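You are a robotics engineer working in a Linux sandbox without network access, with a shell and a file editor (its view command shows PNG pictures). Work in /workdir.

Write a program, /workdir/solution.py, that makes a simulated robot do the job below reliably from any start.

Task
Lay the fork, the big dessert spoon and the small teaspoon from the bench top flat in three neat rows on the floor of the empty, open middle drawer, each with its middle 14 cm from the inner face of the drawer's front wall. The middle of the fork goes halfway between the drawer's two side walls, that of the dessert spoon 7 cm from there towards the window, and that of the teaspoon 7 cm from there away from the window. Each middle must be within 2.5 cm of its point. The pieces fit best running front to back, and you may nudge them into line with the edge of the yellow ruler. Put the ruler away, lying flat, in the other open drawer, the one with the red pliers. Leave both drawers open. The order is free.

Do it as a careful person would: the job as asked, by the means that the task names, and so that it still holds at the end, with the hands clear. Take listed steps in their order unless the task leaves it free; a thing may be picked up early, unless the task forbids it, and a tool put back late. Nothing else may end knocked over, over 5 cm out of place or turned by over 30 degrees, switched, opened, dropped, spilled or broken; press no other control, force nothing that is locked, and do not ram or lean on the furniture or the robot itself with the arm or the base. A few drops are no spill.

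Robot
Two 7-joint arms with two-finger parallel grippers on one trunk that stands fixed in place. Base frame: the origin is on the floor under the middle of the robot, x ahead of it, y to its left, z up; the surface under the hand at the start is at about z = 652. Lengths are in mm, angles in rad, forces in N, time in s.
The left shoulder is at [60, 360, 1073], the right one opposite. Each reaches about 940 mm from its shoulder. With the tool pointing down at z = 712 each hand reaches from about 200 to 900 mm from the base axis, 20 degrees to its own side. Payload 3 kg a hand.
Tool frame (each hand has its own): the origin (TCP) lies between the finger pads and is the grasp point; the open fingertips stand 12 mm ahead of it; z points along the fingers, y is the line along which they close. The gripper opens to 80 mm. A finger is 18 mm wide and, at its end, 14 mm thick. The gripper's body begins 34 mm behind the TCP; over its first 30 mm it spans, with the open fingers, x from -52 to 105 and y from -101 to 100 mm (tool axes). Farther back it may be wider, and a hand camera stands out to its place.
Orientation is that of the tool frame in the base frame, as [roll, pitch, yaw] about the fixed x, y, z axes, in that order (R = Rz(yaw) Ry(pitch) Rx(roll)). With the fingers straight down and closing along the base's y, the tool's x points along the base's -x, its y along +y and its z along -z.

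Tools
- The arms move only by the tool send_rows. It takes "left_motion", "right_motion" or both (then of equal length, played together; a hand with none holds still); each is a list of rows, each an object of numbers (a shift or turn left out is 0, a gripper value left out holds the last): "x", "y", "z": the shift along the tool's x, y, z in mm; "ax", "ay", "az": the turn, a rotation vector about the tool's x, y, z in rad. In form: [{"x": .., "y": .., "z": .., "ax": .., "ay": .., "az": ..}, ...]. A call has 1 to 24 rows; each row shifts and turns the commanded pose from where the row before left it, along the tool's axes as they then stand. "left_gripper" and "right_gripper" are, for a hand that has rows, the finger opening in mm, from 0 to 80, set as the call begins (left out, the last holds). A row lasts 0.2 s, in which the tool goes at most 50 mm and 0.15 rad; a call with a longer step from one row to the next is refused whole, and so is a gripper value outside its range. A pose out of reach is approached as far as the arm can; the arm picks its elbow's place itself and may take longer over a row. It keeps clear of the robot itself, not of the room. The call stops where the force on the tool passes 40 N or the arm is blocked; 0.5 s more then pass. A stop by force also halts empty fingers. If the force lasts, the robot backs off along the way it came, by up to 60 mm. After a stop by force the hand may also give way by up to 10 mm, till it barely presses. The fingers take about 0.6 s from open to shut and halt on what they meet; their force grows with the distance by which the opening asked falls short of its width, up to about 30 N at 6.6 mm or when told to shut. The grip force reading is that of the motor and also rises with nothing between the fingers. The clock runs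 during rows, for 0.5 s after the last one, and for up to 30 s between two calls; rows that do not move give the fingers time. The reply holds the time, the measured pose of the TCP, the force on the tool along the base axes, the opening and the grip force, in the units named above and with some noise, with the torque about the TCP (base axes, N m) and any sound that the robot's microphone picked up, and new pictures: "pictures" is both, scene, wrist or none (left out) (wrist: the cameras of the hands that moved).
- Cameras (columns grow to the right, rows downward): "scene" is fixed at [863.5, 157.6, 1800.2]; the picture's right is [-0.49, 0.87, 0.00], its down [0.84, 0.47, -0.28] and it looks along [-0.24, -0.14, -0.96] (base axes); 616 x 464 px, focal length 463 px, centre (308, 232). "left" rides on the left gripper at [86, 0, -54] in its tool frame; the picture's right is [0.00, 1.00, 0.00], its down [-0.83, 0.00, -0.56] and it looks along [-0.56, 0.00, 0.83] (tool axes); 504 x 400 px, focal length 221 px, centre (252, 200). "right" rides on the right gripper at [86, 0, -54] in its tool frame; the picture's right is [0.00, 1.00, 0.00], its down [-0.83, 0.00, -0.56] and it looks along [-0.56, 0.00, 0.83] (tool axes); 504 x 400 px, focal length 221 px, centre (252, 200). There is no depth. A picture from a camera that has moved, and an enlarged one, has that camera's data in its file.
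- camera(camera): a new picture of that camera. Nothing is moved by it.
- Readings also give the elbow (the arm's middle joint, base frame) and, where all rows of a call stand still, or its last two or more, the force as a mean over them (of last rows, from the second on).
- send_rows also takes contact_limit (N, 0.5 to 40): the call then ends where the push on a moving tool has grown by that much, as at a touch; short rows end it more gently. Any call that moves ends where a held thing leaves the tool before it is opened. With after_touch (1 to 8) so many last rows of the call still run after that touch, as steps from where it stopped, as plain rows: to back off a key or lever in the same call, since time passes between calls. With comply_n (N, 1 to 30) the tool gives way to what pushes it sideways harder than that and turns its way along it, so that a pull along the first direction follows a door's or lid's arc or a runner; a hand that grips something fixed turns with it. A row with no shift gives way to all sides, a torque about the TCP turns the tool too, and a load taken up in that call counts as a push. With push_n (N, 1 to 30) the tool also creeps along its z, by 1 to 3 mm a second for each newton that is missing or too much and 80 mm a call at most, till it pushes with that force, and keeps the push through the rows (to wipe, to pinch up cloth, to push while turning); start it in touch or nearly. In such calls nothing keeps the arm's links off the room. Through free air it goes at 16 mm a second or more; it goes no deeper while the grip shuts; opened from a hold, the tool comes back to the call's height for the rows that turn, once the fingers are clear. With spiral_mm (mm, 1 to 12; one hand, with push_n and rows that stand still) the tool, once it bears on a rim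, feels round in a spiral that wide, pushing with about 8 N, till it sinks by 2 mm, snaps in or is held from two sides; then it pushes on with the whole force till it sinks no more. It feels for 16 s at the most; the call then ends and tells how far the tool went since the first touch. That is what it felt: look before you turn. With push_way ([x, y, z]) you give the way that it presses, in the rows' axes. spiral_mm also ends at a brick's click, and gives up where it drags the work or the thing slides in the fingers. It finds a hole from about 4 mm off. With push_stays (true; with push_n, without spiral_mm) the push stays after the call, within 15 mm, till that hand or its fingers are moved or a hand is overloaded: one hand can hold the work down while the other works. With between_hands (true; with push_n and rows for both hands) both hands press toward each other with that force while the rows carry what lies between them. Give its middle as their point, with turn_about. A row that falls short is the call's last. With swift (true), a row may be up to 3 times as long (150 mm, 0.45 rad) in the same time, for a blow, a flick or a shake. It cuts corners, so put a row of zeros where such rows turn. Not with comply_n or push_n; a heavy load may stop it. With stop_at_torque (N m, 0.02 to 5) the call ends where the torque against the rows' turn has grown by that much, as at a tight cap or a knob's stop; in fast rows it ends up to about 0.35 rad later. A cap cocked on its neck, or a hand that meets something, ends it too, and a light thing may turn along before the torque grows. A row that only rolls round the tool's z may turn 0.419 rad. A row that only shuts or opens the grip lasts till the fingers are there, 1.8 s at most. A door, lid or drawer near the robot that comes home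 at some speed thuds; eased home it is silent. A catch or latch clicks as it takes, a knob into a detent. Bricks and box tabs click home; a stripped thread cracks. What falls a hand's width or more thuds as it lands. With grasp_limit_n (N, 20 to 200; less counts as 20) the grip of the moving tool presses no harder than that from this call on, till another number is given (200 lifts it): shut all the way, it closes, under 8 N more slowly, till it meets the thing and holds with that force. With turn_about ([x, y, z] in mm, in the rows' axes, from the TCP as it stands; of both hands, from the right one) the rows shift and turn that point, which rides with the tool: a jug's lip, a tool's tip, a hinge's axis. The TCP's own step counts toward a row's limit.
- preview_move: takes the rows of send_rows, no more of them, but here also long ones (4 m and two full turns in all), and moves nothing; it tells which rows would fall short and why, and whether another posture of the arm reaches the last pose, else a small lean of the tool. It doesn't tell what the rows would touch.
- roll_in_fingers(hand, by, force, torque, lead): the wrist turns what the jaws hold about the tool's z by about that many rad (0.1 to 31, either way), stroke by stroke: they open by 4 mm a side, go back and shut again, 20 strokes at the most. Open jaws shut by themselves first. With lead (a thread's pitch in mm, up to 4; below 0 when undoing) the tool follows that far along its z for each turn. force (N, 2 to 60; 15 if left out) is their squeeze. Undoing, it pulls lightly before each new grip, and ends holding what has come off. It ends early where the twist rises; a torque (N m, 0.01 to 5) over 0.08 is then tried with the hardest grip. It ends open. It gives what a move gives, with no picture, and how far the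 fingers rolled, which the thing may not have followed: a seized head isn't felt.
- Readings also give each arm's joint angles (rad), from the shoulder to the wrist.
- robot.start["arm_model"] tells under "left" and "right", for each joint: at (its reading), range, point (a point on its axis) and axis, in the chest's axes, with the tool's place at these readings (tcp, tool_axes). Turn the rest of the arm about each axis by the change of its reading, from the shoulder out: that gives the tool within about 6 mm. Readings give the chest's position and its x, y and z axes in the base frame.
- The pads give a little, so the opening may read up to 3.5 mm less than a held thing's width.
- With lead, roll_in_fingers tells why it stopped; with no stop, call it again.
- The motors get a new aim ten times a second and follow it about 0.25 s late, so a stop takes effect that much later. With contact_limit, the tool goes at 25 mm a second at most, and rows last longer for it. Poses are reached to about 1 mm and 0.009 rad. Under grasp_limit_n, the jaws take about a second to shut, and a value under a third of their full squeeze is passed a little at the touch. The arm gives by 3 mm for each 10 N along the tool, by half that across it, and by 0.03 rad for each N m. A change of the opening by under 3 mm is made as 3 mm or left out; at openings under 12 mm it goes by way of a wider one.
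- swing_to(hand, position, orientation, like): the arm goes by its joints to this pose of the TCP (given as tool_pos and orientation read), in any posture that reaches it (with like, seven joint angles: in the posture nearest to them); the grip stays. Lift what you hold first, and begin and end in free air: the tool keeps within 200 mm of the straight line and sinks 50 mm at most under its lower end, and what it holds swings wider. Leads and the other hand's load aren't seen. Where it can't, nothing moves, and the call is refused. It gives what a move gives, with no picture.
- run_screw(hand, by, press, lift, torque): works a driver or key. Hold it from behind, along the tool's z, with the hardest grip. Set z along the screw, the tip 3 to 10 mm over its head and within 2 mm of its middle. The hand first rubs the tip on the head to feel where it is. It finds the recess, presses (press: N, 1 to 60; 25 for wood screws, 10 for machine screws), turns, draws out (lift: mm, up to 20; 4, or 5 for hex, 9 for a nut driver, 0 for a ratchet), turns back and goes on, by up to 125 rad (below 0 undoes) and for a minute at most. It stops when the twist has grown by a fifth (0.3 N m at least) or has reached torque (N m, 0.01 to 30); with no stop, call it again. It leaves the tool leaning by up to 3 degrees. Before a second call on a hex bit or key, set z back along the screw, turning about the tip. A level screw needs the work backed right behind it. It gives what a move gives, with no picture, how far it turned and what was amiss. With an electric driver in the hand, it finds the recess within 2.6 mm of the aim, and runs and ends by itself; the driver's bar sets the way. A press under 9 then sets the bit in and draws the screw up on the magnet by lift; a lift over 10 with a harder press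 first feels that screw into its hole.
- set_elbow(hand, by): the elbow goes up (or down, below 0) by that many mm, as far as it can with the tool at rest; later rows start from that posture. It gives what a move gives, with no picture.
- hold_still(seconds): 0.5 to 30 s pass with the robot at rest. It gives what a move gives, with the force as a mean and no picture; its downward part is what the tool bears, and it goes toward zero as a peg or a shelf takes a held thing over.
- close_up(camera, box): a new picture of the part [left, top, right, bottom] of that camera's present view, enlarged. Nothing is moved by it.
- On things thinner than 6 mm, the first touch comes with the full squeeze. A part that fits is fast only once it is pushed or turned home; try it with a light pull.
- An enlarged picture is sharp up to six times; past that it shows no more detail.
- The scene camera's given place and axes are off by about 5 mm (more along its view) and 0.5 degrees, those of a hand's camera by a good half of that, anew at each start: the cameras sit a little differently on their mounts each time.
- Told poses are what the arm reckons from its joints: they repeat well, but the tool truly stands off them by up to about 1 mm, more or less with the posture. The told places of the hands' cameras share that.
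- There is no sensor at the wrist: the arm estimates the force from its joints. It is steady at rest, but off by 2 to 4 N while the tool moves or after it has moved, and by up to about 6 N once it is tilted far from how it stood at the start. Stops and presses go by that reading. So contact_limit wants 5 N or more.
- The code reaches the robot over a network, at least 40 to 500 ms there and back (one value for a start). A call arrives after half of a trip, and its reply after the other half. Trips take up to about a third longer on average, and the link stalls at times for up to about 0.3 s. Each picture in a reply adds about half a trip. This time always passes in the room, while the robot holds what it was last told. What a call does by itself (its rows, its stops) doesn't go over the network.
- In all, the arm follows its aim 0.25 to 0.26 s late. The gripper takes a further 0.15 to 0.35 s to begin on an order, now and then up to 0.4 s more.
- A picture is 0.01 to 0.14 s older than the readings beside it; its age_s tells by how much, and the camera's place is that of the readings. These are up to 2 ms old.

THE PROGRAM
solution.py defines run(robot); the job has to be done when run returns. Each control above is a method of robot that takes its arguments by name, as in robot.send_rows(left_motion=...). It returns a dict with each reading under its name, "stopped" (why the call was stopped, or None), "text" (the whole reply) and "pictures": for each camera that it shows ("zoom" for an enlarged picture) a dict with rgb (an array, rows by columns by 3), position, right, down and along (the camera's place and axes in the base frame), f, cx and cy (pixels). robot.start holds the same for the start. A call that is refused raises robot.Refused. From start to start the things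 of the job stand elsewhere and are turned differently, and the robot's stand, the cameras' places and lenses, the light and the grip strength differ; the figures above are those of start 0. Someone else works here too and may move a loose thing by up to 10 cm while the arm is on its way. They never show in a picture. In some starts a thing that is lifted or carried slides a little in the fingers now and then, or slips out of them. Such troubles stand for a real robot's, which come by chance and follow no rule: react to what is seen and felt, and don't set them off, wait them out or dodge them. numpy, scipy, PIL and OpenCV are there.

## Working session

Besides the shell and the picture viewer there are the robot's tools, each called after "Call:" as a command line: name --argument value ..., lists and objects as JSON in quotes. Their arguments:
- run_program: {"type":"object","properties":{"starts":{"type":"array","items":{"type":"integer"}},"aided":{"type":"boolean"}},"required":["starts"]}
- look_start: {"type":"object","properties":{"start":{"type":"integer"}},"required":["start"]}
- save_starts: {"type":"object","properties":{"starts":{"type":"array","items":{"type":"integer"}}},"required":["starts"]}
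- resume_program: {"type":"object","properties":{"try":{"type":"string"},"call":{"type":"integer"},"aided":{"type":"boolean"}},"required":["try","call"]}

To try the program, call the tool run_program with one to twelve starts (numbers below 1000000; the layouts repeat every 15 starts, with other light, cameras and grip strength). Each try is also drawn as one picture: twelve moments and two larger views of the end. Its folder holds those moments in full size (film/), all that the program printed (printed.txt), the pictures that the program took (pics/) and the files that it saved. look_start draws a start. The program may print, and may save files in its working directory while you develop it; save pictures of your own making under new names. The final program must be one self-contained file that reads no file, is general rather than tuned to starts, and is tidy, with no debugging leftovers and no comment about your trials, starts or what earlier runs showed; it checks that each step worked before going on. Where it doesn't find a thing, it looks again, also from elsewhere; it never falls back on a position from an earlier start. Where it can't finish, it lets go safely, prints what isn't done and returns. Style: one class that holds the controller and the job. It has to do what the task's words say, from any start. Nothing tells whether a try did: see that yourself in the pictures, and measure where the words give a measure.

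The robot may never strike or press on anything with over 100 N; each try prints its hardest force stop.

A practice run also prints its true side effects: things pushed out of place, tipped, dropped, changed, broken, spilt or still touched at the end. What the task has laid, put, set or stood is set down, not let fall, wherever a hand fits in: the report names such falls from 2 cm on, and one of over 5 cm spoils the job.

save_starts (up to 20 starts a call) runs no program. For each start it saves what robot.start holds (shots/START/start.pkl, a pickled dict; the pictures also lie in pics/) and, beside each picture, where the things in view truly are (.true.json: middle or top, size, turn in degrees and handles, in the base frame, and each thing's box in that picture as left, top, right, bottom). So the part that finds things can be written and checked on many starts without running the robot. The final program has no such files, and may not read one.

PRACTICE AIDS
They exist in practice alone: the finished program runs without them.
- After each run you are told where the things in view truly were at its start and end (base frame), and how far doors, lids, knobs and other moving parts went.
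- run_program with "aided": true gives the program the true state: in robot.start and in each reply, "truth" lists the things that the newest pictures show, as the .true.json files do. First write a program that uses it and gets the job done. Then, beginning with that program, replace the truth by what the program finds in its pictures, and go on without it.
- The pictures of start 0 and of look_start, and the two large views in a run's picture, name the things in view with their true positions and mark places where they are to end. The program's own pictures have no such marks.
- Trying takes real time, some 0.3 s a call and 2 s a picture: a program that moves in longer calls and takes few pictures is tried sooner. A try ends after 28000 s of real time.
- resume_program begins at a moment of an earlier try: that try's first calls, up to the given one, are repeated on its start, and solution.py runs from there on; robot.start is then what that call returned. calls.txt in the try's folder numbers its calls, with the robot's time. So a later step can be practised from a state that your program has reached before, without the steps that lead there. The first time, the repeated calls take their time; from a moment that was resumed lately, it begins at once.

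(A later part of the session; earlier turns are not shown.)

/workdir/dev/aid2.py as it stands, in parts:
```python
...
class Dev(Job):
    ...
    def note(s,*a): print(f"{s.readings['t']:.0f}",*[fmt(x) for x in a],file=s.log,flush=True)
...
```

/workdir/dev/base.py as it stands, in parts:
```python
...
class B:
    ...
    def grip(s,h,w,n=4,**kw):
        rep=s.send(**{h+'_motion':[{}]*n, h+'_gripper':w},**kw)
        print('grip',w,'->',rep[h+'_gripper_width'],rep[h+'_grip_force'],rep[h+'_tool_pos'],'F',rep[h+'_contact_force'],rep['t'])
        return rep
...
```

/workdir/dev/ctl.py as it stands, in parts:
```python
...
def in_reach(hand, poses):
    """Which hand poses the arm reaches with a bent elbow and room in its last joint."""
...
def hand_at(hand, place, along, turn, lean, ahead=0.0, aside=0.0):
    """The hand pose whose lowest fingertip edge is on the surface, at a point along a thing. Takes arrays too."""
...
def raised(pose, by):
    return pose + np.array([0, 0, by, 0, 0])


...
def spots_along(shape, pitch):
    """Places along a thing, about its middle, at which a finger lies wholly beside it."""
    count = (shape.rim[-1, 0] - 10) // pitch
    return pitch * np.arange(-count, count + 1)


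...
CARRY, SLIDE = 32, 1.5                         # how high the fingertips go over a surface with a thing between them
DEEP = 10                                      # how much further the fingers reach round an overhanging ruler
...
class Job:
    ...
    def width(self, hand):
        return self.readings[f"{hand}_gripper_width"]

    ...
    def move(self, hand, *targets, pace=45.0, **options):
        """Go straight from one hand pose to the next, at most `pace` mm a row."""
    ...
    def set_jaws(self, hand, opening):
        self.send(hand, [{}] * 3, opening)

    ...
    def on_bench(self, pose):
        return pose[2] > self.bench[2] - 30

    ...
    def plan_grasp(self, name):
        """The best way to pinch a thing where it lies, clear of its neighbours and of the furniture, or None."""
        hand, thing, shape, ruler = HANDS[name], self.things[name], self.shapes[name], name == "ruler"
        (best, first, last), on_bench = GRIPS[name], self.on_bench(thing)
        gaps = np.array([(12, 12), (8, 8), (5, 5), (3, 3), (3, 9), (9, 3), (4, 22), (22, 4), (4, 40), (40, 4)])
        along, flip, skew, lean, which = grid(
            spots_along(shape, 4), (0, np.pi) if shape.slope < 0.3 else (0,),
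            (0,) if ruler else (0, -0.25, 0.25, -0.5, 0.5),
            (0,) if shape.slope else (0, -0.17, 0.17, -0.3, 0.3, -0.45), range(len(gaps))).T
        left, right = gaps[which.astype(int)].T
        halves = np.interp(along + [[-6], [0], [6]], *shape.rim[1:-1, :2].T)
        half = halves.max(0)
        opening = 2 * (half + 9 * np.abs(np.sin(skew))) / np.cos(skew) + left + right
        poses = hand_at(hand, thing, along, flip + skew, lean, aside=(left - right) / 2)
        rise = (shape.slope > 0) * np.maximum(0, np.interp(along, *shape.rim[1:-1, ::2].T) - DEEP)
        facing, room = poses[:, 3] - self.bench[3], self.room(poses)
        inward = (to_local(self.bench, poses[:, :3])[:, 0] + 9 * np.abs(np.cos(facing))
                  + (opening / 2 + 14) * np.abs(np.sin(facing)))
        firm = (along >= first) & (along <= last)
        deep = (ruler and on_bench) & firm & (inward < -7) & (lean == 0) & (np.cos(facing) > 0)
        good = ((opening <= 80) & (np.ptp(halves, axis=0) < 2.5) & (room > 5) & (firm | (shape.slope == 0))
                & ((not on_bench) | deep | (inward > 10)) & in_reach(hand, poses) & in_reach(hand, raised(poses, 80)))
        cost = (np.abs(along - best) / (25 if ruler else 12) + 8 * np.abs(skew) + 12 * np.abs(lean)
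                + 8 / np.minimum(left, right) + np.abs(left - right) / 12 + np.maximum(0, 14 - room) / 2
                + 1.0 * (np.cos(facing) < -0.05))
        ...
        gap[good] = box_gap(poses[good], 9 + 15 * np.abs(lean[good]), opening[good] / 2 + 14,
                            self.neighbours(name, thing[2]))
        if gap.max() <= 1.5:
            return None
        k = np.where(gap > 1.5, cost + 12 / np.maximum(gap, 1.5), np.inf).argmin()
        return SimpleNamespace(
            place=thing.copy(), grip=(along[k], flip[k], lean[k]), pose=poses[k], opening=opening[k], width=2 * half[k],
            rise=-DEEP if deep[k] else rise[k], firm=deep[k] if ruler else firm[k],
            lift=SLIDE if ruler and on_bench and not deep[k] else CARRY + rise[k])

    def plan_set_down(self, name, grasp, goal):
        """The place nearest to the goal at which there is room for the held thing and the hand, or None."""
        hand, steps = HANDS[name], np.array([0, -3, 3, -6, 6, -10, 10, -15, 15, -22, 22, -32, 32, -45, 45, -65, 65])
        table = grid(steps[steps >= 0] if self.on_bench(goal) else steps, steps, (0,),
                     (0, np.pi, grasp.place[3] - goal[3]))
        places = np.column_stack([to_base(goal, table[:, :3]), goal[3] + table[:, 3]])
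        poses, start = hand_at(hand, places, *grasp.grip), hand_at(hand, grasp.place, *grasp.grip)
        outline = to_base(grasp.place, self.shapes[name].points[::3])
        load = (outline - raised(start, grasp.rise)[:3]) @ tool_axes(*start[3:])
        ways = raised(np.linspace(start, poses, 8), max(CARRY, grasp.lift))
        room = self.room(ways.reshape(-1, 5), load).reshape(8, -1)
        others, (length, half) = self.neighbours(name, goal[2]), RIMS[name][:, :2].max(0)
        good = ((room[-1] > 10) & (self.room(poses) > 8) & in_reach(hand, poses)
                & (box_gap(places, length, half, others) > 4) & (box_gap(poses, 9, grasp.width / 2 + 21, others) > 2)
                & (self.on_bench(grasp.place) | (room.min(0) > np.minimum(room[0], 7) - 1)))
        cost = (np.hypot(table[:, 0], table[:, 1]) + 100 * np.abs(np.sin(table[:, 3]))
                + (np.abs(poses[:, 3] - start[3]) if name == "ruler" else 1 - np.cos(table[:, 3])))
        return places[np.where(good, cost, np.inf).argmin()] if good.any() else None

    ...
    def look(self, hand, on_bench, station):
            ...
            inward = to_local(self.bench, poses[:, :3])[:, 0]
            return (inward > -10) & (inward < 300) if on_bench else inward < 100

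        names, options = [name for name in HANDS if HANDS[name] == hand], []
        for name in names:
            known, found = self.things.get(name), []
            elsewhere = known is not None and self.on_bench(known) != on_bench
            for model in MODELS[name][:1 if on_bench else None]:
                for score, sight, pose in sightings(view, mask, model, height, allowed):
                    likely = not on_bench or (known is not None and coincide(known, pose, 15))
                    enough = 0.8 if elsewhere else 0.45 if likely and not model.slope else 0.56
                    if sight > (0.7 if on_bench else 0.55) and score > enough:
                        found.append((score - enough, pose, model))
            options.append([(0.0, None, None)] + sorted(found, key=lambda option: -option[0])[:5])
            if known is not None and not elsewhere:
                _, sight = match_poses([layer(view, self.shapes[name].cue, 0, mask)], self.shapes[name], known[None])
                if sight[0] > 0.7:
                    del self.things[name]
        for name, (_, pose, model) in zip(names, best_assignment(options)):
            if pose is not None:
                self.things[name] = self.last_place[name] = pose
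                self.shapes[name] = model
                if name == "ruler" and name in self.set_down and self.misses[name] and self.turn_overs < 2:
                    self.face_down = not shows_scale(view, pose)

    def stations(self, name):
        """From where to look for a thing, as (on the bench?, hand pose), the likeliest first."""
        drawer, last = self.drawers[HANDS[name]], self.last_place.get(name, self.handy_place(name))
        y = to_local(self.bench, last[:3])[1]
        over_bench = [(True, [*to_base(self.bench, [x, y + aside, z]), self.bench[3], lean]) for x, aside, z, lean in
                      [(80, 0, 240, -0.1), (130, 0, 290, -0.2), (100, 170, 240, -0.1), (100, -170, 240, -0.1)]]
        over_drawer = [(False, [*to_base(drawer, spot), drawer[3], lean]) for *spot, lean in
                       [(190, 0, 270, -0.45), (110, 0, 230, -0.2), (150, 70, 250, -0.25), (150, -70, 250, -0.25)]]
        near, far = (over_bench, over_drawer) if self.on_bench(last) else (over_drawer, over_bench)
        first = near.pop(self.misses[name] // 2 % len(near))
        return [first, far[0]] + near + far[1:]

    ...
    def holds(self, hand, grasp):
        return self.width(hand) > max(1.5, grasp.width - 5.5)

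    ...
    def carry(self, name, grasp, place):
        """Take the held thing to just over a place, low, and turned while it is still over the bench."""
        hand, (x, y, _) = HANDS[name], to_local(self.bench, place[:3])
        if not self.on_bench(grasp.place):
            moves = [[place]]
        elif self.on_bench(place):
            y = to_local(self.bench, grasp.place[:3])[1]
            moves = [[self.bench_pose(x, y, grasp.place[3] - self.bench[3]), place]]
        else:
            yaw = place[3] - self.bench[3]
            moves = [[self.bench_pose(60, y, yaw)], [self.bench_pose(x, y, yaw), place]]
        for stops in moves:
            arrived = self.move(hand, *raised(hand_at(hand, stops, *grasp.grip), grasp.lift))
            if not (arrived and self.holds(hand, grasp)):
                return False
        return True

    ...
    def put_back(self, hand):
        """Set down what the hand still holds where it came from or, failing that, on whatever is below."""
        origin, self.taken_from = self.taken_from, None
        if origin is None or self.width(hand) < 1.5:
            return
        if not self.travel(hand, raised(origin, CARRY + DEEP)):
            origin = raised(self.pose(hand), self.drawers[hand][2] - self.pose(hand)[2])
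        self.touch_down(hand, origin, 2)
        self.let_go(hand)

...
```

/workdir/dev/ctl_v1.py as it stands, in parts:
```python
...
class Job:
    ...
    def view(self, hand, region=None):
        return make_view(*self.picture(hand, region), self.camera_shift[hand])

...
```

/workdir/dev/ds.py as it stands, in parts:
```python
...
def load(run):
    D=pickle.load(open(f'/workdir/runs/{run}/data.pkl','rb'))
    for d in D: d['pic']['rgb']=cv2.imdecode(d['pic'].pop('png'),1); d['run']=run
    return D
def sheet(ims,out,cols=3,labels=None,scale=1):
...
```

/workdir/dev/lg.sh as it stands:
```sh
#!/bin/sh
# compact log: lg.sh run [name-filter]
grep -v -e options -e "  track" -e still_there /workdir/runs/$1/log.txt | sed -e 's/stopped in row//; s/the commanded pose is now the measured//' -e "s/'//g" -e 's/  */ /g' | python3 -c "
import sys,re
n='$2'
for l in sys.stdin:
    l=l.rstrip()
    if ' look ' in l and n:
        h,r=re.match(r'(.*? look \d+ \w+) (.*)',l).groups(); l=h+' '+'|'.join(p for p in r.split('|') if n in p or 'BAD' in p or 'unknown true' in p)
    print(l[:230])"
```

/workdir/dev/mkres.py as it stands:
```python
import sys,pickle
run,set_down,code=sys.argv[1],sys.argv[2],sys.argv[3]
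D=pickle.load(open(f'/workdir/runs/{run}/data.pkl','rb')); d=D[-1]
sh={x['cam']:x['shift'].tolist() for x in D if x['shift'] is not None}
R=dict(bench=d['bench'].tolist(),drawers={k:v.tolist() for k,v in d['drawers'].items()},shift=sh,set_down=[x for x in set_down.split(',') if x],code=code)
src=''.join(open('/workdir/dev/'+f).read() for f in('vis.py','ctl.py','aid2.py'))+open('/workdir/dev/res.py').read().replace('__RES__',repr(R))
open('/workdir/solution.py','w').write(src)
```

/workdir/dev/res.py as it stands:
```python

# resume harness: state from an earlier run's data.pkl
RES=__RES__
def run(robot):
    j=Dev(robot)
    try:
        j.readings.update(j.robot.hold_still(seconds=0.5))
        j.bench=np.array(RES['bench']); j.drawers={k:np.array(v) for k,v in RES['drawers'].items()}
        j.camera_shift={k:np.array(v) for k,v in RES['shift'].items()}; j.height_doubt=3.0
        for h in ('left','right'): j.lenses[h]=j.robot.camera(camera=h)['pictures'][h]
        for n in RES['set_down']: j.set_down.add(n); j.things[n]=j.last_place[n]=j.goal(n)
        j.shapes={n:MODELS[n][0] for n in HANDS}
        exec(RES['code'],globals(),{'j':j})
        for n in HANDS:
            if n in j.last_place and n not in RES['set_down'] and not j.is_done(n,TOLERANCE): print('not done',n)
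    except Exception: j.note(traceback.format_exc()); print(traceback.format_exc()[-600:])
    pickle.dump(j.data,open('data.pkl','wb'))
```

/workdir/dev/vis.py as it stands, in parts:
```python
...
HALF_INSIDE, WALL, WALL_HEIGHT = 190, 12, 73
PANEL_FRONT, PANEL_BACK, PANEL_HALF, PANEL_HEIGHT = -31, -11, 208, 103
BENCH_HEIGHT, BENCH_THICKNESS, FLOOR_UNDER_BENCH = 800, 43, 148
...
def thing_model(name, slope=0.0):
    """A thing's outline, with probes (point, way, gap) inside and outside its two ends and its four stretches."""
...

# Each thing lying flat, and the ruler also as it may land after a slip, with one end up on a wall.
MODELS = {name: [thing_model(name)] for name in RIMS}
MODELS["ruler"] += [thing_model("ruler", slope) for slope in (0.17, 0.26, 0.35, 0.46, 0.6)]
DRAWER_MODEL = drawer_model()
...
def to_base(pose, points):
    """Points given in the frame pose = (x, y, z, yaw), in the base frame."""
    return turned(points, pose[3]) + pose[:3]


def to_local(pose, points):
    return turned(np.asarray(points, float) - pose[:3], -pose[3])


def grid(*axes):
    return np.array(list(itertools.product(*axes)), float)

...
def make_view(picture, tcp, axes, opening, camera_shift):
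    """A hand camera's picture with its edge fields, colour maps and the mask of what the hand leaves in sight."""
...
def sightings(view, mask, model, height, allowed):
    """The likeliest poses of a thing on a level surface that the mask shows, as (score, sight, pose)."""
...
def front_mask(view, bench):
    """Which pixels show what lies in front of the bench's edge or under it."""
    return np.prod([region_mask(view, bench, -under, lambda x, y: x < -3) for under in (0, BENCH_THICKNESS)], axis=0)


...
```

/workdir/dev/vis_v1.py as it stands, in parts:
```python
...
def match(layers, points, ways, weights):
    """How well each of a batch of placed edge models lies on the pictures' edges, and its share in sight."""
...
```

View /workdir/runs/023_start44/film.png

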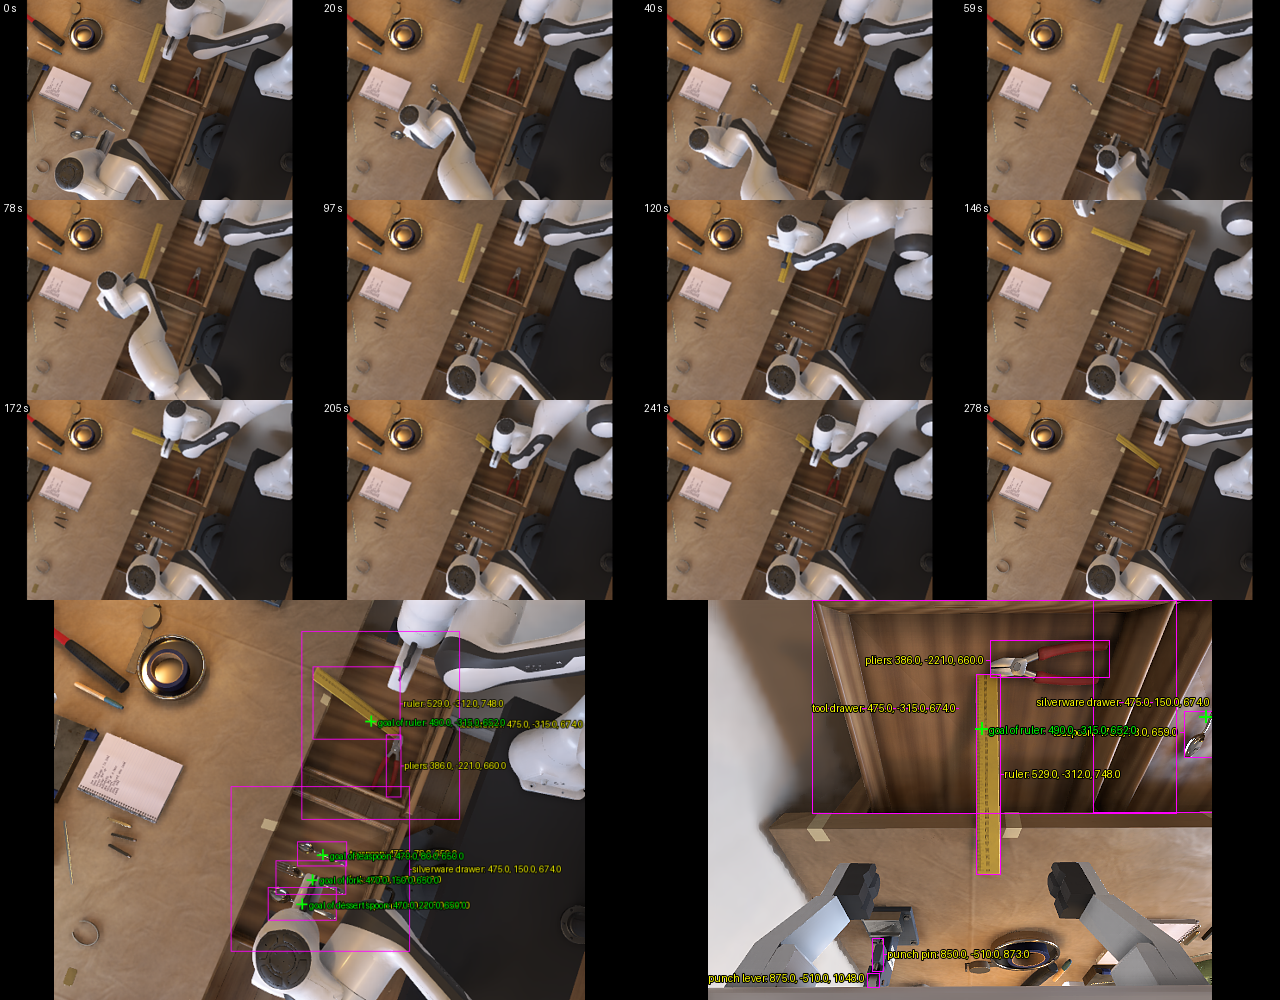

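```bash
cd /workdir && cat > dev/slips.py <<'EOF'
import sys,re,glob,os,collections
C=collections.Counter()
for r in sorted(os.listdir('/workdir/runs')):
    if not re.match(sys.argv[1],r): continue
    L=open(f'/workdir/runs/{r}/log.txt').read().split('\n'); out=[]
    for i,l in enumerate(L):
        m=re.search(r'===== (.*)',l)
        if m: name=m.group(1)
        if ' approach {' in l:
            kind=name[0] if name!='ruler' else 'RD' if "'rise': -10" in l else 'Rs'
            out.append(kind); C[kind]+=1
        if 'STOP' in l and 'left the tool' in l:
            nxt=' '.join(L[i:i+4]); ph='lift' if 'pick False' in nxt else 'carry' if 'carry False' in nxt else 'other'
            out[-1]+='!'+ph[0]; C[kind+'!'+ph]+=1
    if any('!' in o for o in out): print(r,' '.join(out))
print(sorted(C.items()))
EOF
python dev/slips.py '^(013|014|020|023)'; grep -n "" runs/023_start44/calls.txt | sed -n '100,128p' | tr '\n' ';'
```

```text
013_start17 f d!c d t Rs Rs
014_start15 f d t Rs Rs!c Rs Rs
014_start18 f!l f d!l d t Rs Rs
014_start20 f d!l d!c t Rs Rs
014_start21 f!l f d t Rs Rs!c
014_start22 f d t Rs!c Rs
014_start23 f!l f d t Rs Rs
020_start27 f d t!l t!c t Rs RD
020_start28 f d t!c t Rs RD
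020_start32 f!c f d t Rs!c Rs!c Rs RD
020_start33 f!l f d t Rs!c Rs RD!c Rs
023_start38 f d!c d t Rs RD
023_start39 f d!c d t Rs RD
023_start44 f d t Rs!c Rs RD!l RD!l Rs Rs Rs Rs Rs Rs
023_start45 f d!l d t Rs!c Rs RD
023_start46 f d t Rs!c Rs RD
023_start47 f d t Rs!c Rs!c Rs RD!l RD
[('RD', 26), ('RD!carry', 1), ('RD!lift', 3), ('Rs', 61), ('Rs!carry', 11), ('d', 40), ('d!carry', 4), ('d!lift', 3), ('f', 39), ('f!carry', 1), ('f!lift', 4), ('t', 37), ('t!carry', 2), ('t!lift', 1)]
100:100 152.6 s send_rows;101:101 154.3 s send_rows;102:102 155.9 s send_rows;103:103 157.1 s send_rows;104:104 158.1 s send_rows;105:105 160.1 s send_rows;106:106 160.1 s camera;107:107 163.2 s send_rows;108:108 163.2 s camera;109:109 164.7 s send_rows;110:110 167.1 s send_rows;111:111 168.8 s send_rows;112:112 170.4 s send_rows;113:113 171.9 s send_rows;114:114 172.7 s send_rows;115:115 175.0 s send_rows;116:116 177.0 s send_rows;117:117 177.7 s send_rows;118:118 179.5 s send_rows;119:119 180.6 s send_rows;120:120 182.9 s send_rows;121:121 182.9 s camera;122:122 185.6 s send_rows;123:123 185.6 s camera;124:124 189.2 s send_rows;125:125 189.3 s camera;126:126 190.6 s send_rows;127:127 192.4 s send_rows;128:128 194.2 s send_rows;
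```

```bash
cd /workdir/dev && cat > ts.py <<'EOF'
import sys,time
exec(open('vis.py').read())
from ds import *
np.set_printoptions(precision=2,suppress=True,linewidth=200)
for run,ks in (('023_start44',(24,26,28,30,32)),('014_start21',None)):
    D=load(run)
    for k,d in enumerate(D):
        t=d['truth'].get('ruler')
        if d['cam']!='right' or not t or t['tilt'] in(0,180) or d['pose']['right'][0][2]<880 or (ks and k not in ks) or 'ruler' not in d['seen']: continue
        v=make_view(d['pic'],*d['pose']['right'],d['shift'])
        print(run,k,t['centre'],t['tilt'],t['yaw'],d['pose']['right'][0])
        for mname,mask in (('front',front_mask(v,d['bench'])),('clear',v.clear)):
            out=[];t0=time.time()
            for s in (0.17,0.23,0.29,0.35,0.42,0.49,0.56,0.63,0.7,0.78,0.88,1.0):
                m=thing_model('ruler',s)
                r=sightings(v,mask,m,d['drawers']['right'][2],lambda p:to_local(d['bench'],p[:,:3])[:,0]<100)
                r=max([x for x in r if x[1]>0.55] or [(0,0,np.zeros(4))],key=lambda x:x[0])
                out.append(f'{s}:{r[0]:.2f}/{r[2][0]:.0f}')
            print('  ',mname,' '.join(out),f'{time.time()-t0:.1f}s')
EOF
python ts.py
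```

```text
023_start44 24 [532.0, -312.0, 749.0] 38 180.0 [ 520.  -313.2  922. ]
   front 0.17:0.61/563 0.23:0.62/562 0.29:0.64/560 0.35:0.67/557 0.42:0.71/553 0.49:0.73/548 0.56:0.75/542 0.63:0.77/536 0.7:0.77/529 0.78:0.79/521 0.88:0.73/510 1.0:0.57/571 3.9s
   clear 0.17:0.51/564 0.23:0.51/562 0.29:0.53/559 0.35:0.56/557 0.42:0.61/553 0.49:0.88/550 0.56:0.95/541 0.63:0.91/535 0.7:0.96/529 0.78:0.83/521 0.88:0.62/554 1.0:0.58/558 3.8s
023_start44 26 [532.0, -312.0, 749.0] 38 180.0 [ 480.7 -242.8  902.1]
   front 0.17:0.62/562 0.23:0.64/560 0.29:0.65/557 0.35:0.68/555 0.42:0.71/551 0.49:0.73/546 0.56:0.73/541 0.63:0.72/535 0.7:0.74/528 0.78:0.62/521 0.88:0.72/509 1.0:0.59/494 3.8s
   clear 0.17:0.51/562 0.23:0.52/560 0.29:0.55/558 0.35:0.58/555 0.42:0.61/552 0.49:0.68/547 0.56:0.93/540 0.63:0.81/535 0.7:0.71/529 0.78:0.61/521 0.88:0.74/509 1.0:0.61/494 3.8s
023_start44 28 [532.0, -312.0, 749.0] 38 180.0 [ 480.8 -382.   902.6]
   front 0.17:0.64/561 0.23:0.66/559 0.29:0.68/557 0.35:0.72/554 0.42:0.74/550 0.49:0.76/546 0.56:0.77/540 0.63:0.76/534 0.7:0.74/528 0.78:0.65/520 0.88:0.54/508 1.0:0.56/523 4.1s
   clear 0.17:0.51/560 0.23:0.53/558 0.29:0.56/556 0.35:0.60/554 0.42:0.65/551 0.49:0.71/546 0.56:0.97/540 0.63:0.84/534 0.7:0.74/527 0.78:0.63/519 0.88:0.52/508 1.0:0.39/495 3.9s
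023_start44 30 [531.0, -312.0, 749.0] 38 -180.0 [ 480.2 -383.2  902.2]
   front 0.17:0.63/561 0.23:0.65/558 0.29:0.67/556 0.35:0.71/554 0.42:0.74/550 0.49:0.76/545 0.56:0.76/540 0.63:0.76/534 0.7:0.74/528 0.78:0.65/519 0.88:0.55/508 1.0:0.47/493 4.2s
   clear 0.17:0.50/560 0.23:0.52/558 0.29:0.54/556 0.35:0.59/553 0.42:0.64/550 0.49:0.70/545 0.56:0.97/539 0.63:0.84/534 0.7:0.75/527 0.78:0.63/519 0.88:0.52/508 1.0:0.39/495 4.2s
023_start44 32 [531.0, -312.0, 749.0] 38 -180.0 [ 520.2 -313.2  922.3]
   front 0.17:0.61/562 0.23:0.62/560 0.29:0.62/558 0.35:0.65/555 0.42:0.69/551 0.49:0.72/546 0.56:0.74/540 0.63:0.76/534 0.7:0.77/528 0.78:0.79/519 0.88:0.74/508 1.0:0.57/567 4.0s
   clear 0.17:0.51/571 0.23:0.50/560 0.29:0.52/558 0.35:0.55/556 0.42:0.59/551 0.49:0.74/551 0.56:0.96/540 0.63:0.96/534 0.7:0.96/528 0.78:0.93/519 0.88:0.62/549 1.0:0.58/547 3.8s
014_start21 21 [593.0, -201.0, 694.0] 165 -90.0 [ 531.  -198.7  902.1]
   front 0.17:0.92/598 0.23:0.90/594 0.29:0.79/589 0.35:0.56/585 0.42:0.30/600 0.49:0.29/595 0.56:0.26/590 0.63:0.21/580 0.7:0.17/561 0.78:0.19/570 0.88:0.15/565 1.0:0.20/562 3.8s
   clear 0.17:0.92/598 0.23:0.90/594 0.29:0.79/589 0.35:0.56/585 0.42:0.30/600 0.49:0.29/595 0.56:0.26/590 0.63:0.21/580 0.7:0.17/561 0.78:0.19/570 0.88:0.15/565 1.0:0.20/562 3.8s
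014_start21 22 [593.0, -201.0, 694.0] 165 -90.0 [ 530.7 -199.6  902.1]
   front 0.17:0.92/597 0.23:0.89/594 0.29:0.77/589 0.35:0.44/589 0.42:0.42/582 0.49:0.28/593 0.56:0.26/589 0.63:0.33/578 0.7:0.17/558 0.78:0.20/570 0.88:0.15/565 1.0:0.20/560 3.8s
   clear 0.17:0.92/597 0.23:0.89/594 0.29:0.77/589 0.35:0.44/589 0.42:0.42/582 0.49:0.28/593 0.56:0.26/589 0.63:0.33/578 0.7:0.27/573 0.78:0.20/570 0.88:0.15/565 1.0:0.20/560 3.6s
014_start21 23 [593.0, -201.0, 694.0] 165 -90.0 [ 531.2 -339.3  901.9]
   front 0.17:0.65/599 0.23:0.94/595 0.29:0.82/590 0.35:0.85/586 0.42:0.86/581 0.49:0.71/579 0.56:0.56/575 0.63:0.47/570 0.7:0.31/567 0.78:0.26/575 0.88:0.24/574 1.0:0.14/558 3.3s
   clear 0.17:0.65/599 0.23:0.94/595 0.29:0.82/590 0.35:0.85/586 0.42:0.86/581 0.49:0.71/579 0.56:0.56/575 0.63:0.47/570 0.7:0.28/571 0.78:0.26/575 0.88:0.24/574 1.0:0.14/558 3.8s
014_start21 24 [593.0, -201.0, 694.0] 165 -90.0 [ 530.  -338.6  903.1]
   front 0.17:0.65/596 0.23:0.95/595 0.29:0.86/590 0.35:0.85/586 0.42:0.86/581 0.49:0.71/579 0.56:0.55/576 0.63:0.74/569 0.7:0.29/570 0.78:0.26/579 0.88:0.24/573 1.0:0.13/557 3.8s
   clear 0.17:0.65/596 0.23:0.95/595 0.29:0.86/590 0.35:0.85/586 0.42:0.86/581 0.49:0.71/579 0.56:0.55/576 0.63:0.74/569 0.7:0.29/570 0.78:0.26/579 0.88:0.24/573 1.0:0.13/557 3.9s
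014_start21 25 [593.0, -201.0, 694.0] 165 -90.0 [ 571.1 -270.7  922.1]
   front 0.17:0.79/598 0.23:0.81/594 0.29:0.82/592 0.35:0.84/589 0.42:0.84/586 0.49:0.80/584 0.56:0.76/582 0.63:0.41/581 0.7:0.38/581 0.78:0.40/582 0.88:0.42/579 1.0:0.38/571 3.8s
   clear 0.17:0.79/598 0.23:0.81/594 0.29:0.82/592 0.35:0.84/589 0.42:0.84/586 0.49:0.80/584 0.56:0.76/582 0.63:0.41/581 0.7:0.38/581 0.78:0.40/582 0.88:0.42/579 1.0:0.38/571 3.8s
014_start21 26 [593.0, -201.0, 694.0] 165 -90.0 [ 570.4 -270.2  923.5]
   front 0.17:0.79/598 0.23:0.82/595 0.29:0.83/592 0.35:0.85/589 0.42:0.85/587 0.49:0.81/584 0.56:0.77/582 0.63:0.41/582 0.7:0.29/585 0.78:0.29/582 0.88:0.27/581 1.0:0.38/571 3.8s
   clear 0.17:0.79/598 0.23:0.82/595 0.29:0.83/592 0.35:0.85/589 0.42:0.85/587 0.49:0.81/584 0.56:0.77/582 0.63:0.41/582 0.7:0.29/585 0.78:0.29/582 0.88:0.27/581 1.0:0.38/571 3.8s
```

```bash
cd /workdir/dev && cp ctl.py ctl_v4.py && cp vis.py vis_v4.py && python - <<'EOF'
v=open('vis.py').read()
v=v.replace("with one end up on a wall.","leaning on a wall or on the bench.")
v=v.replace("for slope in (0.17, 0.26, 0.35, 0.46, 0.6)]","for slope in (0.17, 0.26, 0.36, 0.48, 0.62, 0.76, 0.9)]")
open('vis.py','w').write(v)
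c=open('ctl.py').read()
def rep(a,b):
    global c
    assert c.count(a)==1,(c.count(a),a)
    c=c.replace(a,b)
rep('''        along, flip, skew, lean, which = grid(
            spots_along(shape, 4), (0, np.pi) if shape.slope < 0.3 else (0,),
            (0,) if ruler else (0, -0.25, 0.25, -0.5, 0.5),
            (0,) if shape.slope else (0, -0.17, 0.17, -0.3, 0.3, -0.45), range(len(gaps))).T
''','''        along, flip, skew, lean, which = grid(
            spots_along(shape, 4), (0, np.pi), (0,) if ruler else (0, -0.25, 0.25, -0.5, 0.5),
            (0, -0.17, 0.17, -0.3, 0.3, -0.45), range(len(gaps))).T
''')
rep('''        poses = hand_at(hand, thing, along, flip + skew, lean, aside=(left - right) / 2)
        rise = (shape.slope > 0) * np.maximum(0, np.interp(along, *shape.rim[1:-1, ::2].T) - DEEP)
        facing, room = poses[:, 3] - self.bench[3], self.room(poses)
''','''        poses = hand_at(hand, thing, along, flip + skew, lean + shape.slope * np.cos(flip), aside=(left - right) / 2)
        rise = (shape.slope > 0) * np.maximum(0, np.interp(along, *shape.rim[1:-1, ::2].T) - DEEP - 2)
        facing, room = poses[:, 3] - self.bench[3], self.room(poses + np.outer(rise, [0, 0, 1, 0, 0]))
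''')
rep('''            lift=SLIDE if ruler and on_bench and not deep[k] else CARRY + rise[k])''',
'''            lift=SLIDE if ruler and on_bench and not deep[k] else CARRY + (shape.slope > 0) * shape.rim[-1, 2])''')
rep('''        poses, start = hand_at(hand, places, *grasp.grip), hand_at(hand, grasp.place, *grasp.grip)
''','''        poses, start = hand_at(hand, places, *grasp.grip), hand_at(hand, grasp.place, *grasp.grip[:2], grasp.pose[4])
''')
rep('''        good = ((room[-1] > 10) & (self.room(poses) > 8) & in_reach(hand, poses)
''','''        good = ((self.room(raised(poses, CARRY), load) > 10) & (self.room(poses) > 8) & in_reach(hand, poses)
''')
rep('''        if not self.on_bench(grasp.place):
            moves = [[place]]
        elif self.on_bench(place):
''','''        if not self.on_bench(grasp.place):
            target = hand_at(hand, place, *grasp.grip)
            return self.move(hand, raised(target, grasp.lift), raised(target, CARRY)) and self.holds(hand, grasp)
        if self.on_bench(place):
''')
rep('''        origin, self.taken_from = self.taken_from, None
        if origin is None or self.width(hand) < 1.5:
            return
''','''        origin, self.taken_from = self.taken_from, None
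        if origin is None:
            return
        self.set_jaws(hand, 0)
        if self.width(hand) < 1.5:
            return
''')
rep('''            if pose is not None:
                self.things[name] = self.last_place[name] = pose
''','''            if pose is not None:
                pose, model = self.propped(pose, model) if model.slope else (pose, model)
                self.things[name] = self.last_place[name] = pose
''')
rep('''    def stations(self, name):''','''    def propped(self, pose, model):
        """A leaning ruler's pose and model, with the slope worked out from its foot and the edge that it rests on."""
        foot, reach = np.array([*to_base(pose, [model.rim[0, 0], 0, 0]), pose[3]]), np.arange(20, 310)
        line = to_base(foot, np.outer(reach, [1, 0, 0]))
        x, y, _ = to_local(self.drawers["right"], line).T
        edges = {FLOOR_UNDER_BENCH: to_local(self.bench, line)[:, 0] > 0, PANEL_HEIGHT: x < PANEL_BACK,
                 WALL_HEIGHT: np.abs(y) > HALF_INSIDE}
        for height, beyond in edges.items():
            slope = np.arctan2(height, reach[beyond.argmax()])
            if beyond.any() and abs(slope - model.slope) < 0.18:
                model = thing_model("ruler", slope)
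                return np.array([*to_base(foot, [-model.rim[0, 0], 0, 0]), pose[3]]), model
        return pose, model

    def stations(self, name):''')
open('ctl.py','w').write(c)
EOF
awk 'length>120{print FILENAME": "FNR": "length}' vis.py ctl.py
python mkres.py 023_start44 "fork,dessert spoon,teaspoon" "j.misses['ruler']=3; j.last_place['ruler']=j.goal('ruler'); j.put_away(['ruler']); j.park('right')"
```

```text
(no output)
```

Call:
resume_program --try "023_start44" --call 121 --aided true

```text
start 44: the program ran to its end; ended at 241 s after 27 calls; force stops 0; side effects: none; picture: runs/024_start44/film.png
truly, at the start (base frame, mm): fork middle [718.0, 143.0, 811.0], turned -10.0 degrees; silverware drawer inside top [490.0, 150.0, 652.0], turned -90.0 degrees; dessert spoon middle [757.0, 245.0, 809.0], turned 15.0 degrees; teaspoon middle [706.0, 10.0, 807.0], turned -20.0 degrees; ruler middle [659.0, -239.0, 801.0], turned 95.0 degrees; tool drawer inside top [490.0, -315.0, 652.0], turned -90.0 degrees; tool drawer middle [475.0, -315.0, 674.0], slid to 330.0 (shut 0.0, open 330.0); small letter stamp middle [915.0, 253.0, 803.0], turned -96.0 degrees; pliers middle [387.0, -222.0, 660.0], turned -86.0 degrees; small letter stamp middle [920.0, 221.0, 803.0], turned -82.0 degrees; heart stamp middle [945.0, 193.0, 803.0], turned -87.0 degrees; finished cuff bracelet middle [902.0, 450.0, 803.0], turned -10.0 degrees; silverware drawer middle [475.0, 150.0, 674.0], slid to 330.0 (shut 0.0, open 330.0)
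truly, at the end (base frame, mm): fork middle [477.0, 147.0, 663.0], turned 0.0 degrees; silverware drawer inside top [490.0, 150.0, 652.0], turned -90.0 degrees; dessert spoon middle [474.0, 218.0, 661.0], turned 0.0 degrees; teaspoon middle [475.0, 78.0, 659.0], turned 0.0 degrees; ruler middle [469.0, -314.0, 653.0], turned -90.0 degrees; tool drawer inside top [490.0, -315.0, 652.0], turned -90.0 degrees; tool drawer middle [475.0, -315.0, 674.0], slid to 330.0 (shut 0.0, open 330.0); silverware drawer middle [475.0, 150.0, 674.0], slid to 330.0 (shut 0.0, open 330.0); pliers middle [386.0, -222.0, 660.0], turned -87.0 degrees; punch pin middle [850.0, -510.0, 873.0], slid to 0.0 (shut 0.0, open 16.0); punch lever middle [875.0, -510.0, 1048.0], turned to -0.0 degrees (shut 0.0, open 80.0)
truly, parts that move: tool drawer slides from 0 (shut) to 330 (open) mm: 330 at the start, 330 to 330 on the way, 330 at the end; silverware drawer slides from 0 (shut) to 330 (open) mm: 330 at the start, 330 to 330 on the way, 330 at the end; silver blank length turns from 0 (shut) to 75 (open) degrees: 0 at the start, 0 to 0 on the way, 0 at the end; silver blank length turns from 0 (shut) to 75 (open) degrees: 0 at the start, 0 to 0 on the way, 0 at the end; silver blank length turns from 0 (shut) to 75 (open) degrees: 0 at the start, 0 to 0 on the way, 0 at the end; silver blank length turns from 0 (shut) to 75 (open) degrees: 0 at the start, 0 to 0 on the way, 0 at the end; silver blank length turns from 0 (shut) to 75 (open) degrees: 0 at the start, 0 to 0 on the way, 0 at the end; punch lever turns from 0 (shut) to 80 (open) degrees: -0 at the start, -0 to -0 on the way, -0 at the end
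```

```bash
cd /workdir && dev/lg.sh $(ls runs | tail -1) | cut -c1-220 | head -50
```

```text
187 look 0 drawer ruler: [ 565.24 -305.11 651.9 0.05] err -33 -7 3d t38 BAD |
187 ===== ruler
193 approach None
196 look 1 drawer ruler: [ 532.69 -312.27 651.9 -0.02] 0.6592282888106327 err -2 1 -1d t38 BAD |
196 ===== ruler
204 low 2 ruler: [ 532.69 -312.52 651.9 0.01] 0.6592282888106327 err -2 2 1d t38 BAD
205 approach {place: [532.69, -312.52, 651.9, 0.01], grip: [0.0, 0.0, 0.0], pose: [529.63, -312.56, 667.14, 0.01, 0.66], opening: 58.0, width: 34.0, rise: 86.55, firm: False, lift: 226.1}
215 touch_down -0.09
219 pick True 32.8
219 plan_set_down [468.61, -312.82, 651.9, 1.57]
225 carry True 32.8
229 touch_down 0.4
231 lay True
236 shows_scale True
236 look 3 drawer ruler: [ 468.66 -311.6 651.9 1.57] err -2 -0 0d t0 |
```

```bash
cd /workdir/dev && python - <<'EOF'
c=open('ctl.py').read()
a='''                for score, sight, pose in sightings(view, mask, model, height, allowed):
'''
b='''                shown = view.clear if model.rim[-1, 2] > FLOOR_UNDER_BENCH else mask
                for score, sight, pose in sightings(view, shown, model, height, allowed):
'''
if a in c: c=c.replace(a,b); open('ctl.py','w').write(c)
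print(c.count('shown = view.clear'))
EOF
cat > ts2.py <<'EOF'
import sys,time,os
exec(open('vis.py').read())
from ds import *
np.set_printoptions(precision=2,suppress=True,linewidth=200)
for run in [r for r in sorted(os.listdir('../runs')) if r[:3] in('023','024')][int(sys.argv[1])::2]:
    D=load(run); res=[]
    for k,d in enumerate(D):
        t=d['truth'].get('ruler')
        if d['cam']!='right' or d['shift'] is None or not t or d['pose']['right'][0][2]<880 or 'ruler' not in d['seen']: continue
        v=make_view(d['pic'],*d['pose']['right'],d['shift']); fm=front_mask(v,d['bench']); out=[]
        for m in MODELS['ruler']:
            r=sightings(v,v.clear if m.rim[-1,2]>148 else fm,m,d['drawers']['right'][2],lambda p:to_local(d['bench'],p[:,:3])[:,0]<100)
            out.append(max([x[0] for x in r if x[1]>0.55] or [0]))
        res.append(f"{'B' if t['centre'][2]>795 else 'D'}{t['tilt']}:{out[0]:.2f}/{max(out[1:4]):.2f}/{max(out[4:]):.2f}")
    print(run,*res[:8],flush=True)
EOF
(python ts2.py 0 > /tmp/a0 & python ts2.py 1 > /tmp/a1; wait); cat /tmp/a0 /tmp/a1; python -c "
exec(open('vis.py').read()); print([round(m.rim[-1,2]) for m in MODELS['ruler']])"
python mkres.py 023_start44 "fork,dessert spoon,teaspoon" "j.misses['ruler']=3; j.last_place['ruler']=j.handy_place('ruler'); j.taken_from=np.array([579.5,-312.3,802.2,0,0]); j.put_back('right'); j.move('right', raised(j.pose('right'),60)); j.put_away(['ruler']); j.park('right')"
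```

```text
1
023_start36 B0:0.00/0.00/0.57 B0:0.00/0.00/0.57 B0:0.00/0.12/0.57 D0:0.96/0.69/0.59
023_start38 B0:0.00/0.00/0.58 B0:0.00/0.00/0.54 B0:0.00/0.00/0.57 D0:0.96/0.69/0.60
023_start40 B0:0.14/0.25/0.15 B0:0.00/0.00/0.57 D0:0.98/0.70/0.60
023_start42 B0:0.00/0.00/0.53 B0:0.00/0.00/0.44 B0:0.00/0.13/0.57 D0:0.97/0.70/0.60
023_start44 B0:0.00/0.00/0.58 B0:0.00/0.00/0.58 B0:0.00/0.31/0.61 B0:0.12/0.12/0.64 B0:0.12/0.13/0.63 D38:0.20/0.00/0.30 D38:0.61/0.67/0.95 D38:0.59/0.68/0.81
023_start46 B0:0.00/0.00/0.72 B0:0.00/0.00/0.56 B0:0.00/0.00/0.57 D0:0.88/0.70/0.60
024_start44 D38:0.67/0.69/0.82 D38:0.60/0.68/0.82 D38:0.17/0.37/0.69 D0:0.79/0.69/0.57
023_start37 B0:0.00/0.00/0.54 B0:0.00/0.13/0.58 D0:0.85/0.69/0.58
023_start39 B0:0.00/0.00/0.22 B0:0.00/0.00/0.57 D0:1.01/0.70/0.60
023_start41 B0:0.00/0.00/0.18 B0:0.00/0.12/0.57 D0:0.94/0.70/0.60
023_start43 B0:0.00/0.00/0.19 B0:0.00/0.13/0.58 B0:0.00/0.13/0.59 D0:0.95/0.70/0.60
023_start45 B0:0.00/0.00/0.08 B0:0.00/0.00/0.06 B0:0.25/0.24/0.65 B0:0.00/0.00/0.63 D0:0.79/0.67/0.53
023_start47 B0:0.00/0.00/0.55 B0:0.00/0.00/0.46 B0:0.00/0.00/0.63 B0:0.00/0.00/0.62 B0:0.15/0.00/0.48 B0:0.15/0.13/0.52 B0:0.00/0.13/0.22 B0:0.21/0.07/0.22
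[3, 56, 83, 113, 147, 184, 218, 247]
```

Call:
resume_program --try "023_start44" --call 113 --aided true

```text
start 44: the program ran to its end; ended at 238 s after 37 calls; force stops 0; side effects: ruler was dropped, not set down; ruler was let fall 17 cm into its place; picture: runs/025_start44/film.png
truly, at the start (base frame, mm): fork middle [718.0, 143.0, 811.0], turned -10.0 degrees; silverware drawer inside top [490.0, 150.0, 652.0], turned -90.0 degrees; dessert spoon middle [757.0, 245.0, 809.0], turned 15.0 degrees; teaspoon middle [706.0, 10.0, 807.0], turned -20.0 degrees; ruler middle [659.0, -239.0, 801.0], turned 95.0 degrees; tool drawer inside top [490.0, -315.0, 652.0], turned -90.0 degrees; tool drawer middle [475.0, -315.0, 674.0], slid to 330.0 (shut 0.0, open 330.0); small letter stamp middle [915.0, 253.0, 803.0], turned -96.0 degrees; pliers middle [387.0, -222.0, 660.0], turned -86.0 degrees; small letter stamp middle [920.0, 221.0, 803.0], turned -82.0 degrees; heart stamp middle [945.0, 193.0, 803.0], turned -87.0 degrees; finished cuff bracelet middle [902.0, 450.0, 803.0], turned -10.0 degrees; silverware drawer middle [475.0, 150.0, 674.0], slid to 330.0 (shut 0.0, open 330.0)
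truly, at the end (base frame, mm): fork middle [477.0, 147.0, 663.0], turned 0.0 degrees; silverware drawer inside top [490.0, 150.0, 652.0], turned -90.0 degrees; dessert spoon middle [474.0, 218.0, 661.0], turned 0.0 degrees; teaspoon middle [475.0, 78.0, 659.0], turned 0.0 degrees; ruler middle [468.0, -312.0, 653.0], turned -91.0 degrees; tool drawer inside top [490.0, -315.0, 652.0], turned -90.0 degrees; tool drawer middle [475.0, -315.0, 674.0], slid to 330.0 (shut 0.0, open 330.0); silverware drawer middle [475.0, 150.0, 674.0], slid to 330.0 (shut 0.0, open 330.0); pliers middle [387.0, -222.0, 660.0], turned -86.0 degrees; punch pin middle [850.0, -510.0, 873.0], slid to 0.0 (shut 0.0, open 16.0); punch lever middle [875.0, -510.0, 1048.0], turned to -0.0 degrees (shut 0.0, open 80.0)
truly, parts that move: tool drawer slides from 0 (shut) to 330 (open) mm: 330 at the start, 330 to 330 on the way, 330 at the end; silverware drawer slides from 0 (shut) to 330 (open) mm: 330 at the start, 330 to 330 on the way, 330 at the end; silver blank length turns from 0 (shut) to 75 (open) degrees: 0 at the start, 0 to 0 on the way, 0 at the end; silver blank length turns from 0 (shut) to 75 (open) degrees: 0 at the start, 0 to 0 on the way, 0 at the end; silver blank length turns from 0 (shut) to 75 (open) degrees: 0 at the start, 0 to 0 on the way, 0 at the end; silver blank length turns from 0 (shut) to 75 (open) degrees: 0 at the start, 0 to 0 on the way, 0 at the end; silver blank length turns from 0 (shut) to 75 (open) degrees: 0 at the start, 0 to 0 on the way, 0 at the end; punch lever turns from 0 (shut) to 80 (open) degrees: -0 at the start, -0 to -0 on the way, -0 at the end
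```

```bash
cd /workdir && dev/lg.sh $(ls runs | tail -1) | cut -c1-200 | head -30
```

```text
173 PUT_BACK 0.0
177 look 0 bench ruler: [ 629.26 -311.08 799.9 -3.14] err 2 0 0d t0 |
177 ===== ruler
180 low 1 ruler: [ 629.26 -310.58 799.9 -3.13] err 2 -0 1d t0
182 approach {place: [629.26, -310.58, 799.9, -3.13], grip: [48.0, 3.14, 0.0], pose: [581.26, -311.18, 812.2, 0.01, 0.0], opening: 58.0, width: 34.0, rise: -10, firm: True, lift: 32.0}
186 touch_down 0.6
189 pick True 32.8
189 plan_set_down [468.61, -312.82, 651.9, 4.71]
194 STOP 6 (right hand): the held thing left the tool; [470.4, -362.2, 844.5, 1.57, 0.0]
194 MISS [470.4, -362.2, 844.5, 1.57, 0.0] [468.49, -360.82, 696.2, 1.57, 0.0]
194 carry False 0.0
194 lay False
194 PUT_BACK 0.0
200 look 2 drawer ruler: [ 470.04 -356.37 651.9 -1.1 ] err -0 1 0d t3 |
200 ===== ruler
212 low 3 ruler: [ 469.37 -356.71 651.9 -1.09] err -0 0 0d t3
213 approach {place: [469.37, -356.71, 651.9, -1.09], grip: [0.0, 3.14, 0.0], pose: [469.37, -356.71, 664.2, 2.05, 0.0], opening: 58.0, width: 34.0, rise: 0.0, firm: False, lift: 32.0}
217 touch_down 0.2
220 pick True 32.8
220 plan_set_down [468.61, -312.82, 652.1, 4.71]
222 carry True 32.8
226 touch_down 0.1
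228 lay True
233 shows_scale True
233 look 4 drawer ruler: [ 467.99 -310.08 652.1 1.56] err -2 -0 0d t0 |
```

```bash
cd /workdir && sed -n '112,126p' runs/025_start44/calls.txt | tr '\n' ';'; cd dev; cat > /tmp/code.txt <<'EOF'
def rep(tag):
    r=j.robot.camera(camera='right'); t=j.robot.T.get('ruler'); j.note(tag,j.pose('right'),j.width('right'),t['centre'],t['tilt'],t['yaw'])
rep('start')
p=j.pose('right')
for k in range(1,6):
    ok=j.move('right',p+[-38*k,0,0,0,0]); rep(str(ok))
    if not ok: break
EOF
python - <<'EOF'
import subprocess
code=open('/tmp/code.txt').read()
code='global J\nJ=j\n'+code.replace('j.','J.')
subprocess.run(['python','mkres.py','023_start44','fork,dessert spoon,teaspoon',code])
EOF
```

```text
112 170.4 s send_rows;113 171.9 s send_rows;114 172.9 s hold_still;115 173.0 s camera;116 173.1 s camera;117 174.3 s send_rows;118 175.2 s send_rows;119 177.2 s send_rows;120 177.2 s camera;121 180.5 s send_rows;122 180.5 s camera;123 182.0 s send_rows;124 184.3 s send_rows;125 186.1 s send_rows;126 187.8 s send_rows;
```

```bash
cd /workdir && sed -n '127,132p' runs/025_start44/calls.txt | tr '\n' ';'
```

```text
127 189.2 s send_rows;128 192.9 s send_rows;129 194.5 s send_rows;130 195.7 s send_rows;131 196.6 s send_rows;132 200.4 s send_rows;
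```

Call:
resume_program --try "025_start44" --call 128 --aided true

```text
start 44: the program ran to its end; ended at 200 s after 14 calls; force stops 0; side effects: ruler is still touched; picture: runs/026_start44/film.png
truly, at the start (base frame, mm): fork middle [718.0, 143.0, 811.0], turned -10.0 degrees; silverware drawer inside top [490.0, 150.0, 652.0], turned -90.0 degrees; dessert spoon middle [757.0, 245.0, 809.0], turned 15.0 degrees; teaspoon middle [706.0, 10.0, 807.0], turned -20.0 degrees; ruler middle [659.0, -239.0, 801.0], turned 95.0 degrees; tool drawer inside top [490.0, -315.0, 652.0], turned -90.0 degrees; tool drawer middle [475.0, -315.0, 674.0], slid to 330.0 (shut 0.0, open 330.0); small letter stamp middle [915.0, 253.0, 803.0], turned -96.0 degrees; pliers middle [387.0, -222.0, 660.0], turned -86.0 degrees; small letter stamp middle [920.0, 221.0, 803.0], turned -82.0 degrees; heart stamp middle [945.0, 193.0, 803.0], turned -87.0 degrees; finished cuff bracelet middle [902.0, 450.0, 803.0], turned -10.0 degrees; silverware drawer middle [475.0, 150.0, 674.0], slid to 330.0 (shut 0.0, open 330.0)
truly, at the end (base frame, mm): fork middle [477.0, 147.0, 663.0], turned 0.0 degrees; silverware drawer inside top [490.0, 150.0, 652.0], turned -90.0 degrees; dessert spoon middle [474.0, 218.0, 661.0], turned 0.0 degrees; teaspoon middle [475.0, 78.0, 659.0], turned 0.0 degrees; ruler middle [469.0, -311.0, 839.0], turned -90.0 degrees; tool drawer inside top [490.0, -315.0, 652.0], turned -90.0 degrees; tool drawer middle [475.0, -315.0, 674.0], slid to 330.0 (shut 0.0, open 330.0); pliers middle [387.0, -222.0, 660.0], turned -86.0 degrees; silverware drawer middle [475.0, 150.0, 674.0], slid to 330.0 (shut 0.0, open 330.0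)
truly, parts that move: tool drawer slides from 0 (shut) to 330 (open) mm: 330 at the start, 330 to 330 on the way, 330 at the end; silverware drawer slides from 0 (shut) to 330 (open) mm: 330 at the start, 330 to 330 on the way, 330 at the end
```

```bash
cd /workdir && r=$(ls runs | tail -1); dev/lg.sh $r | cut -c1-200 | head -30; cd dev; python - <<EOF
from ds import *
D=load('$r'); import os
ims=[cv2.imread(p)[...,::-1] for p in sorted(glob.glob('../runs/$r/pics/*right*.png'))]
print(len(ims)); sheet(ims[-6:],'/tmp/sheet.png',3,scale=0.7)
EOF
```

```text
194 start [659.3, -361.2, 844.9, 1.57, -0.01] 32.8 [659.0, -311.0, 839.0] 5 -90.0
195 True [621.4, -361.4, 844.4, 1.57, -0.0] 32.8 [621.0, -312.0, 839.0] 4 -90.0
196 True [582.9, -361.2, 845.5, 1.57, -0.01] 32.8 [583.0, -311.0, 840.0] 5 -90.0
197 True [546.2, -361.7, 844.7, 1.57, -0.01] 32.8 [546.0, -312.0, 839.0] 4 -90.0
198 True [506.7, -361.1, 844.6, 1.57, -0.01] 32.8 [507.0, -311.0, 839.0] 5 -90.0
199 True [468.9, -361.1, 845.0, 1.57, -0.01] 32.8 [469.0, -311.0, 839.0] 4 -90.0
7
```

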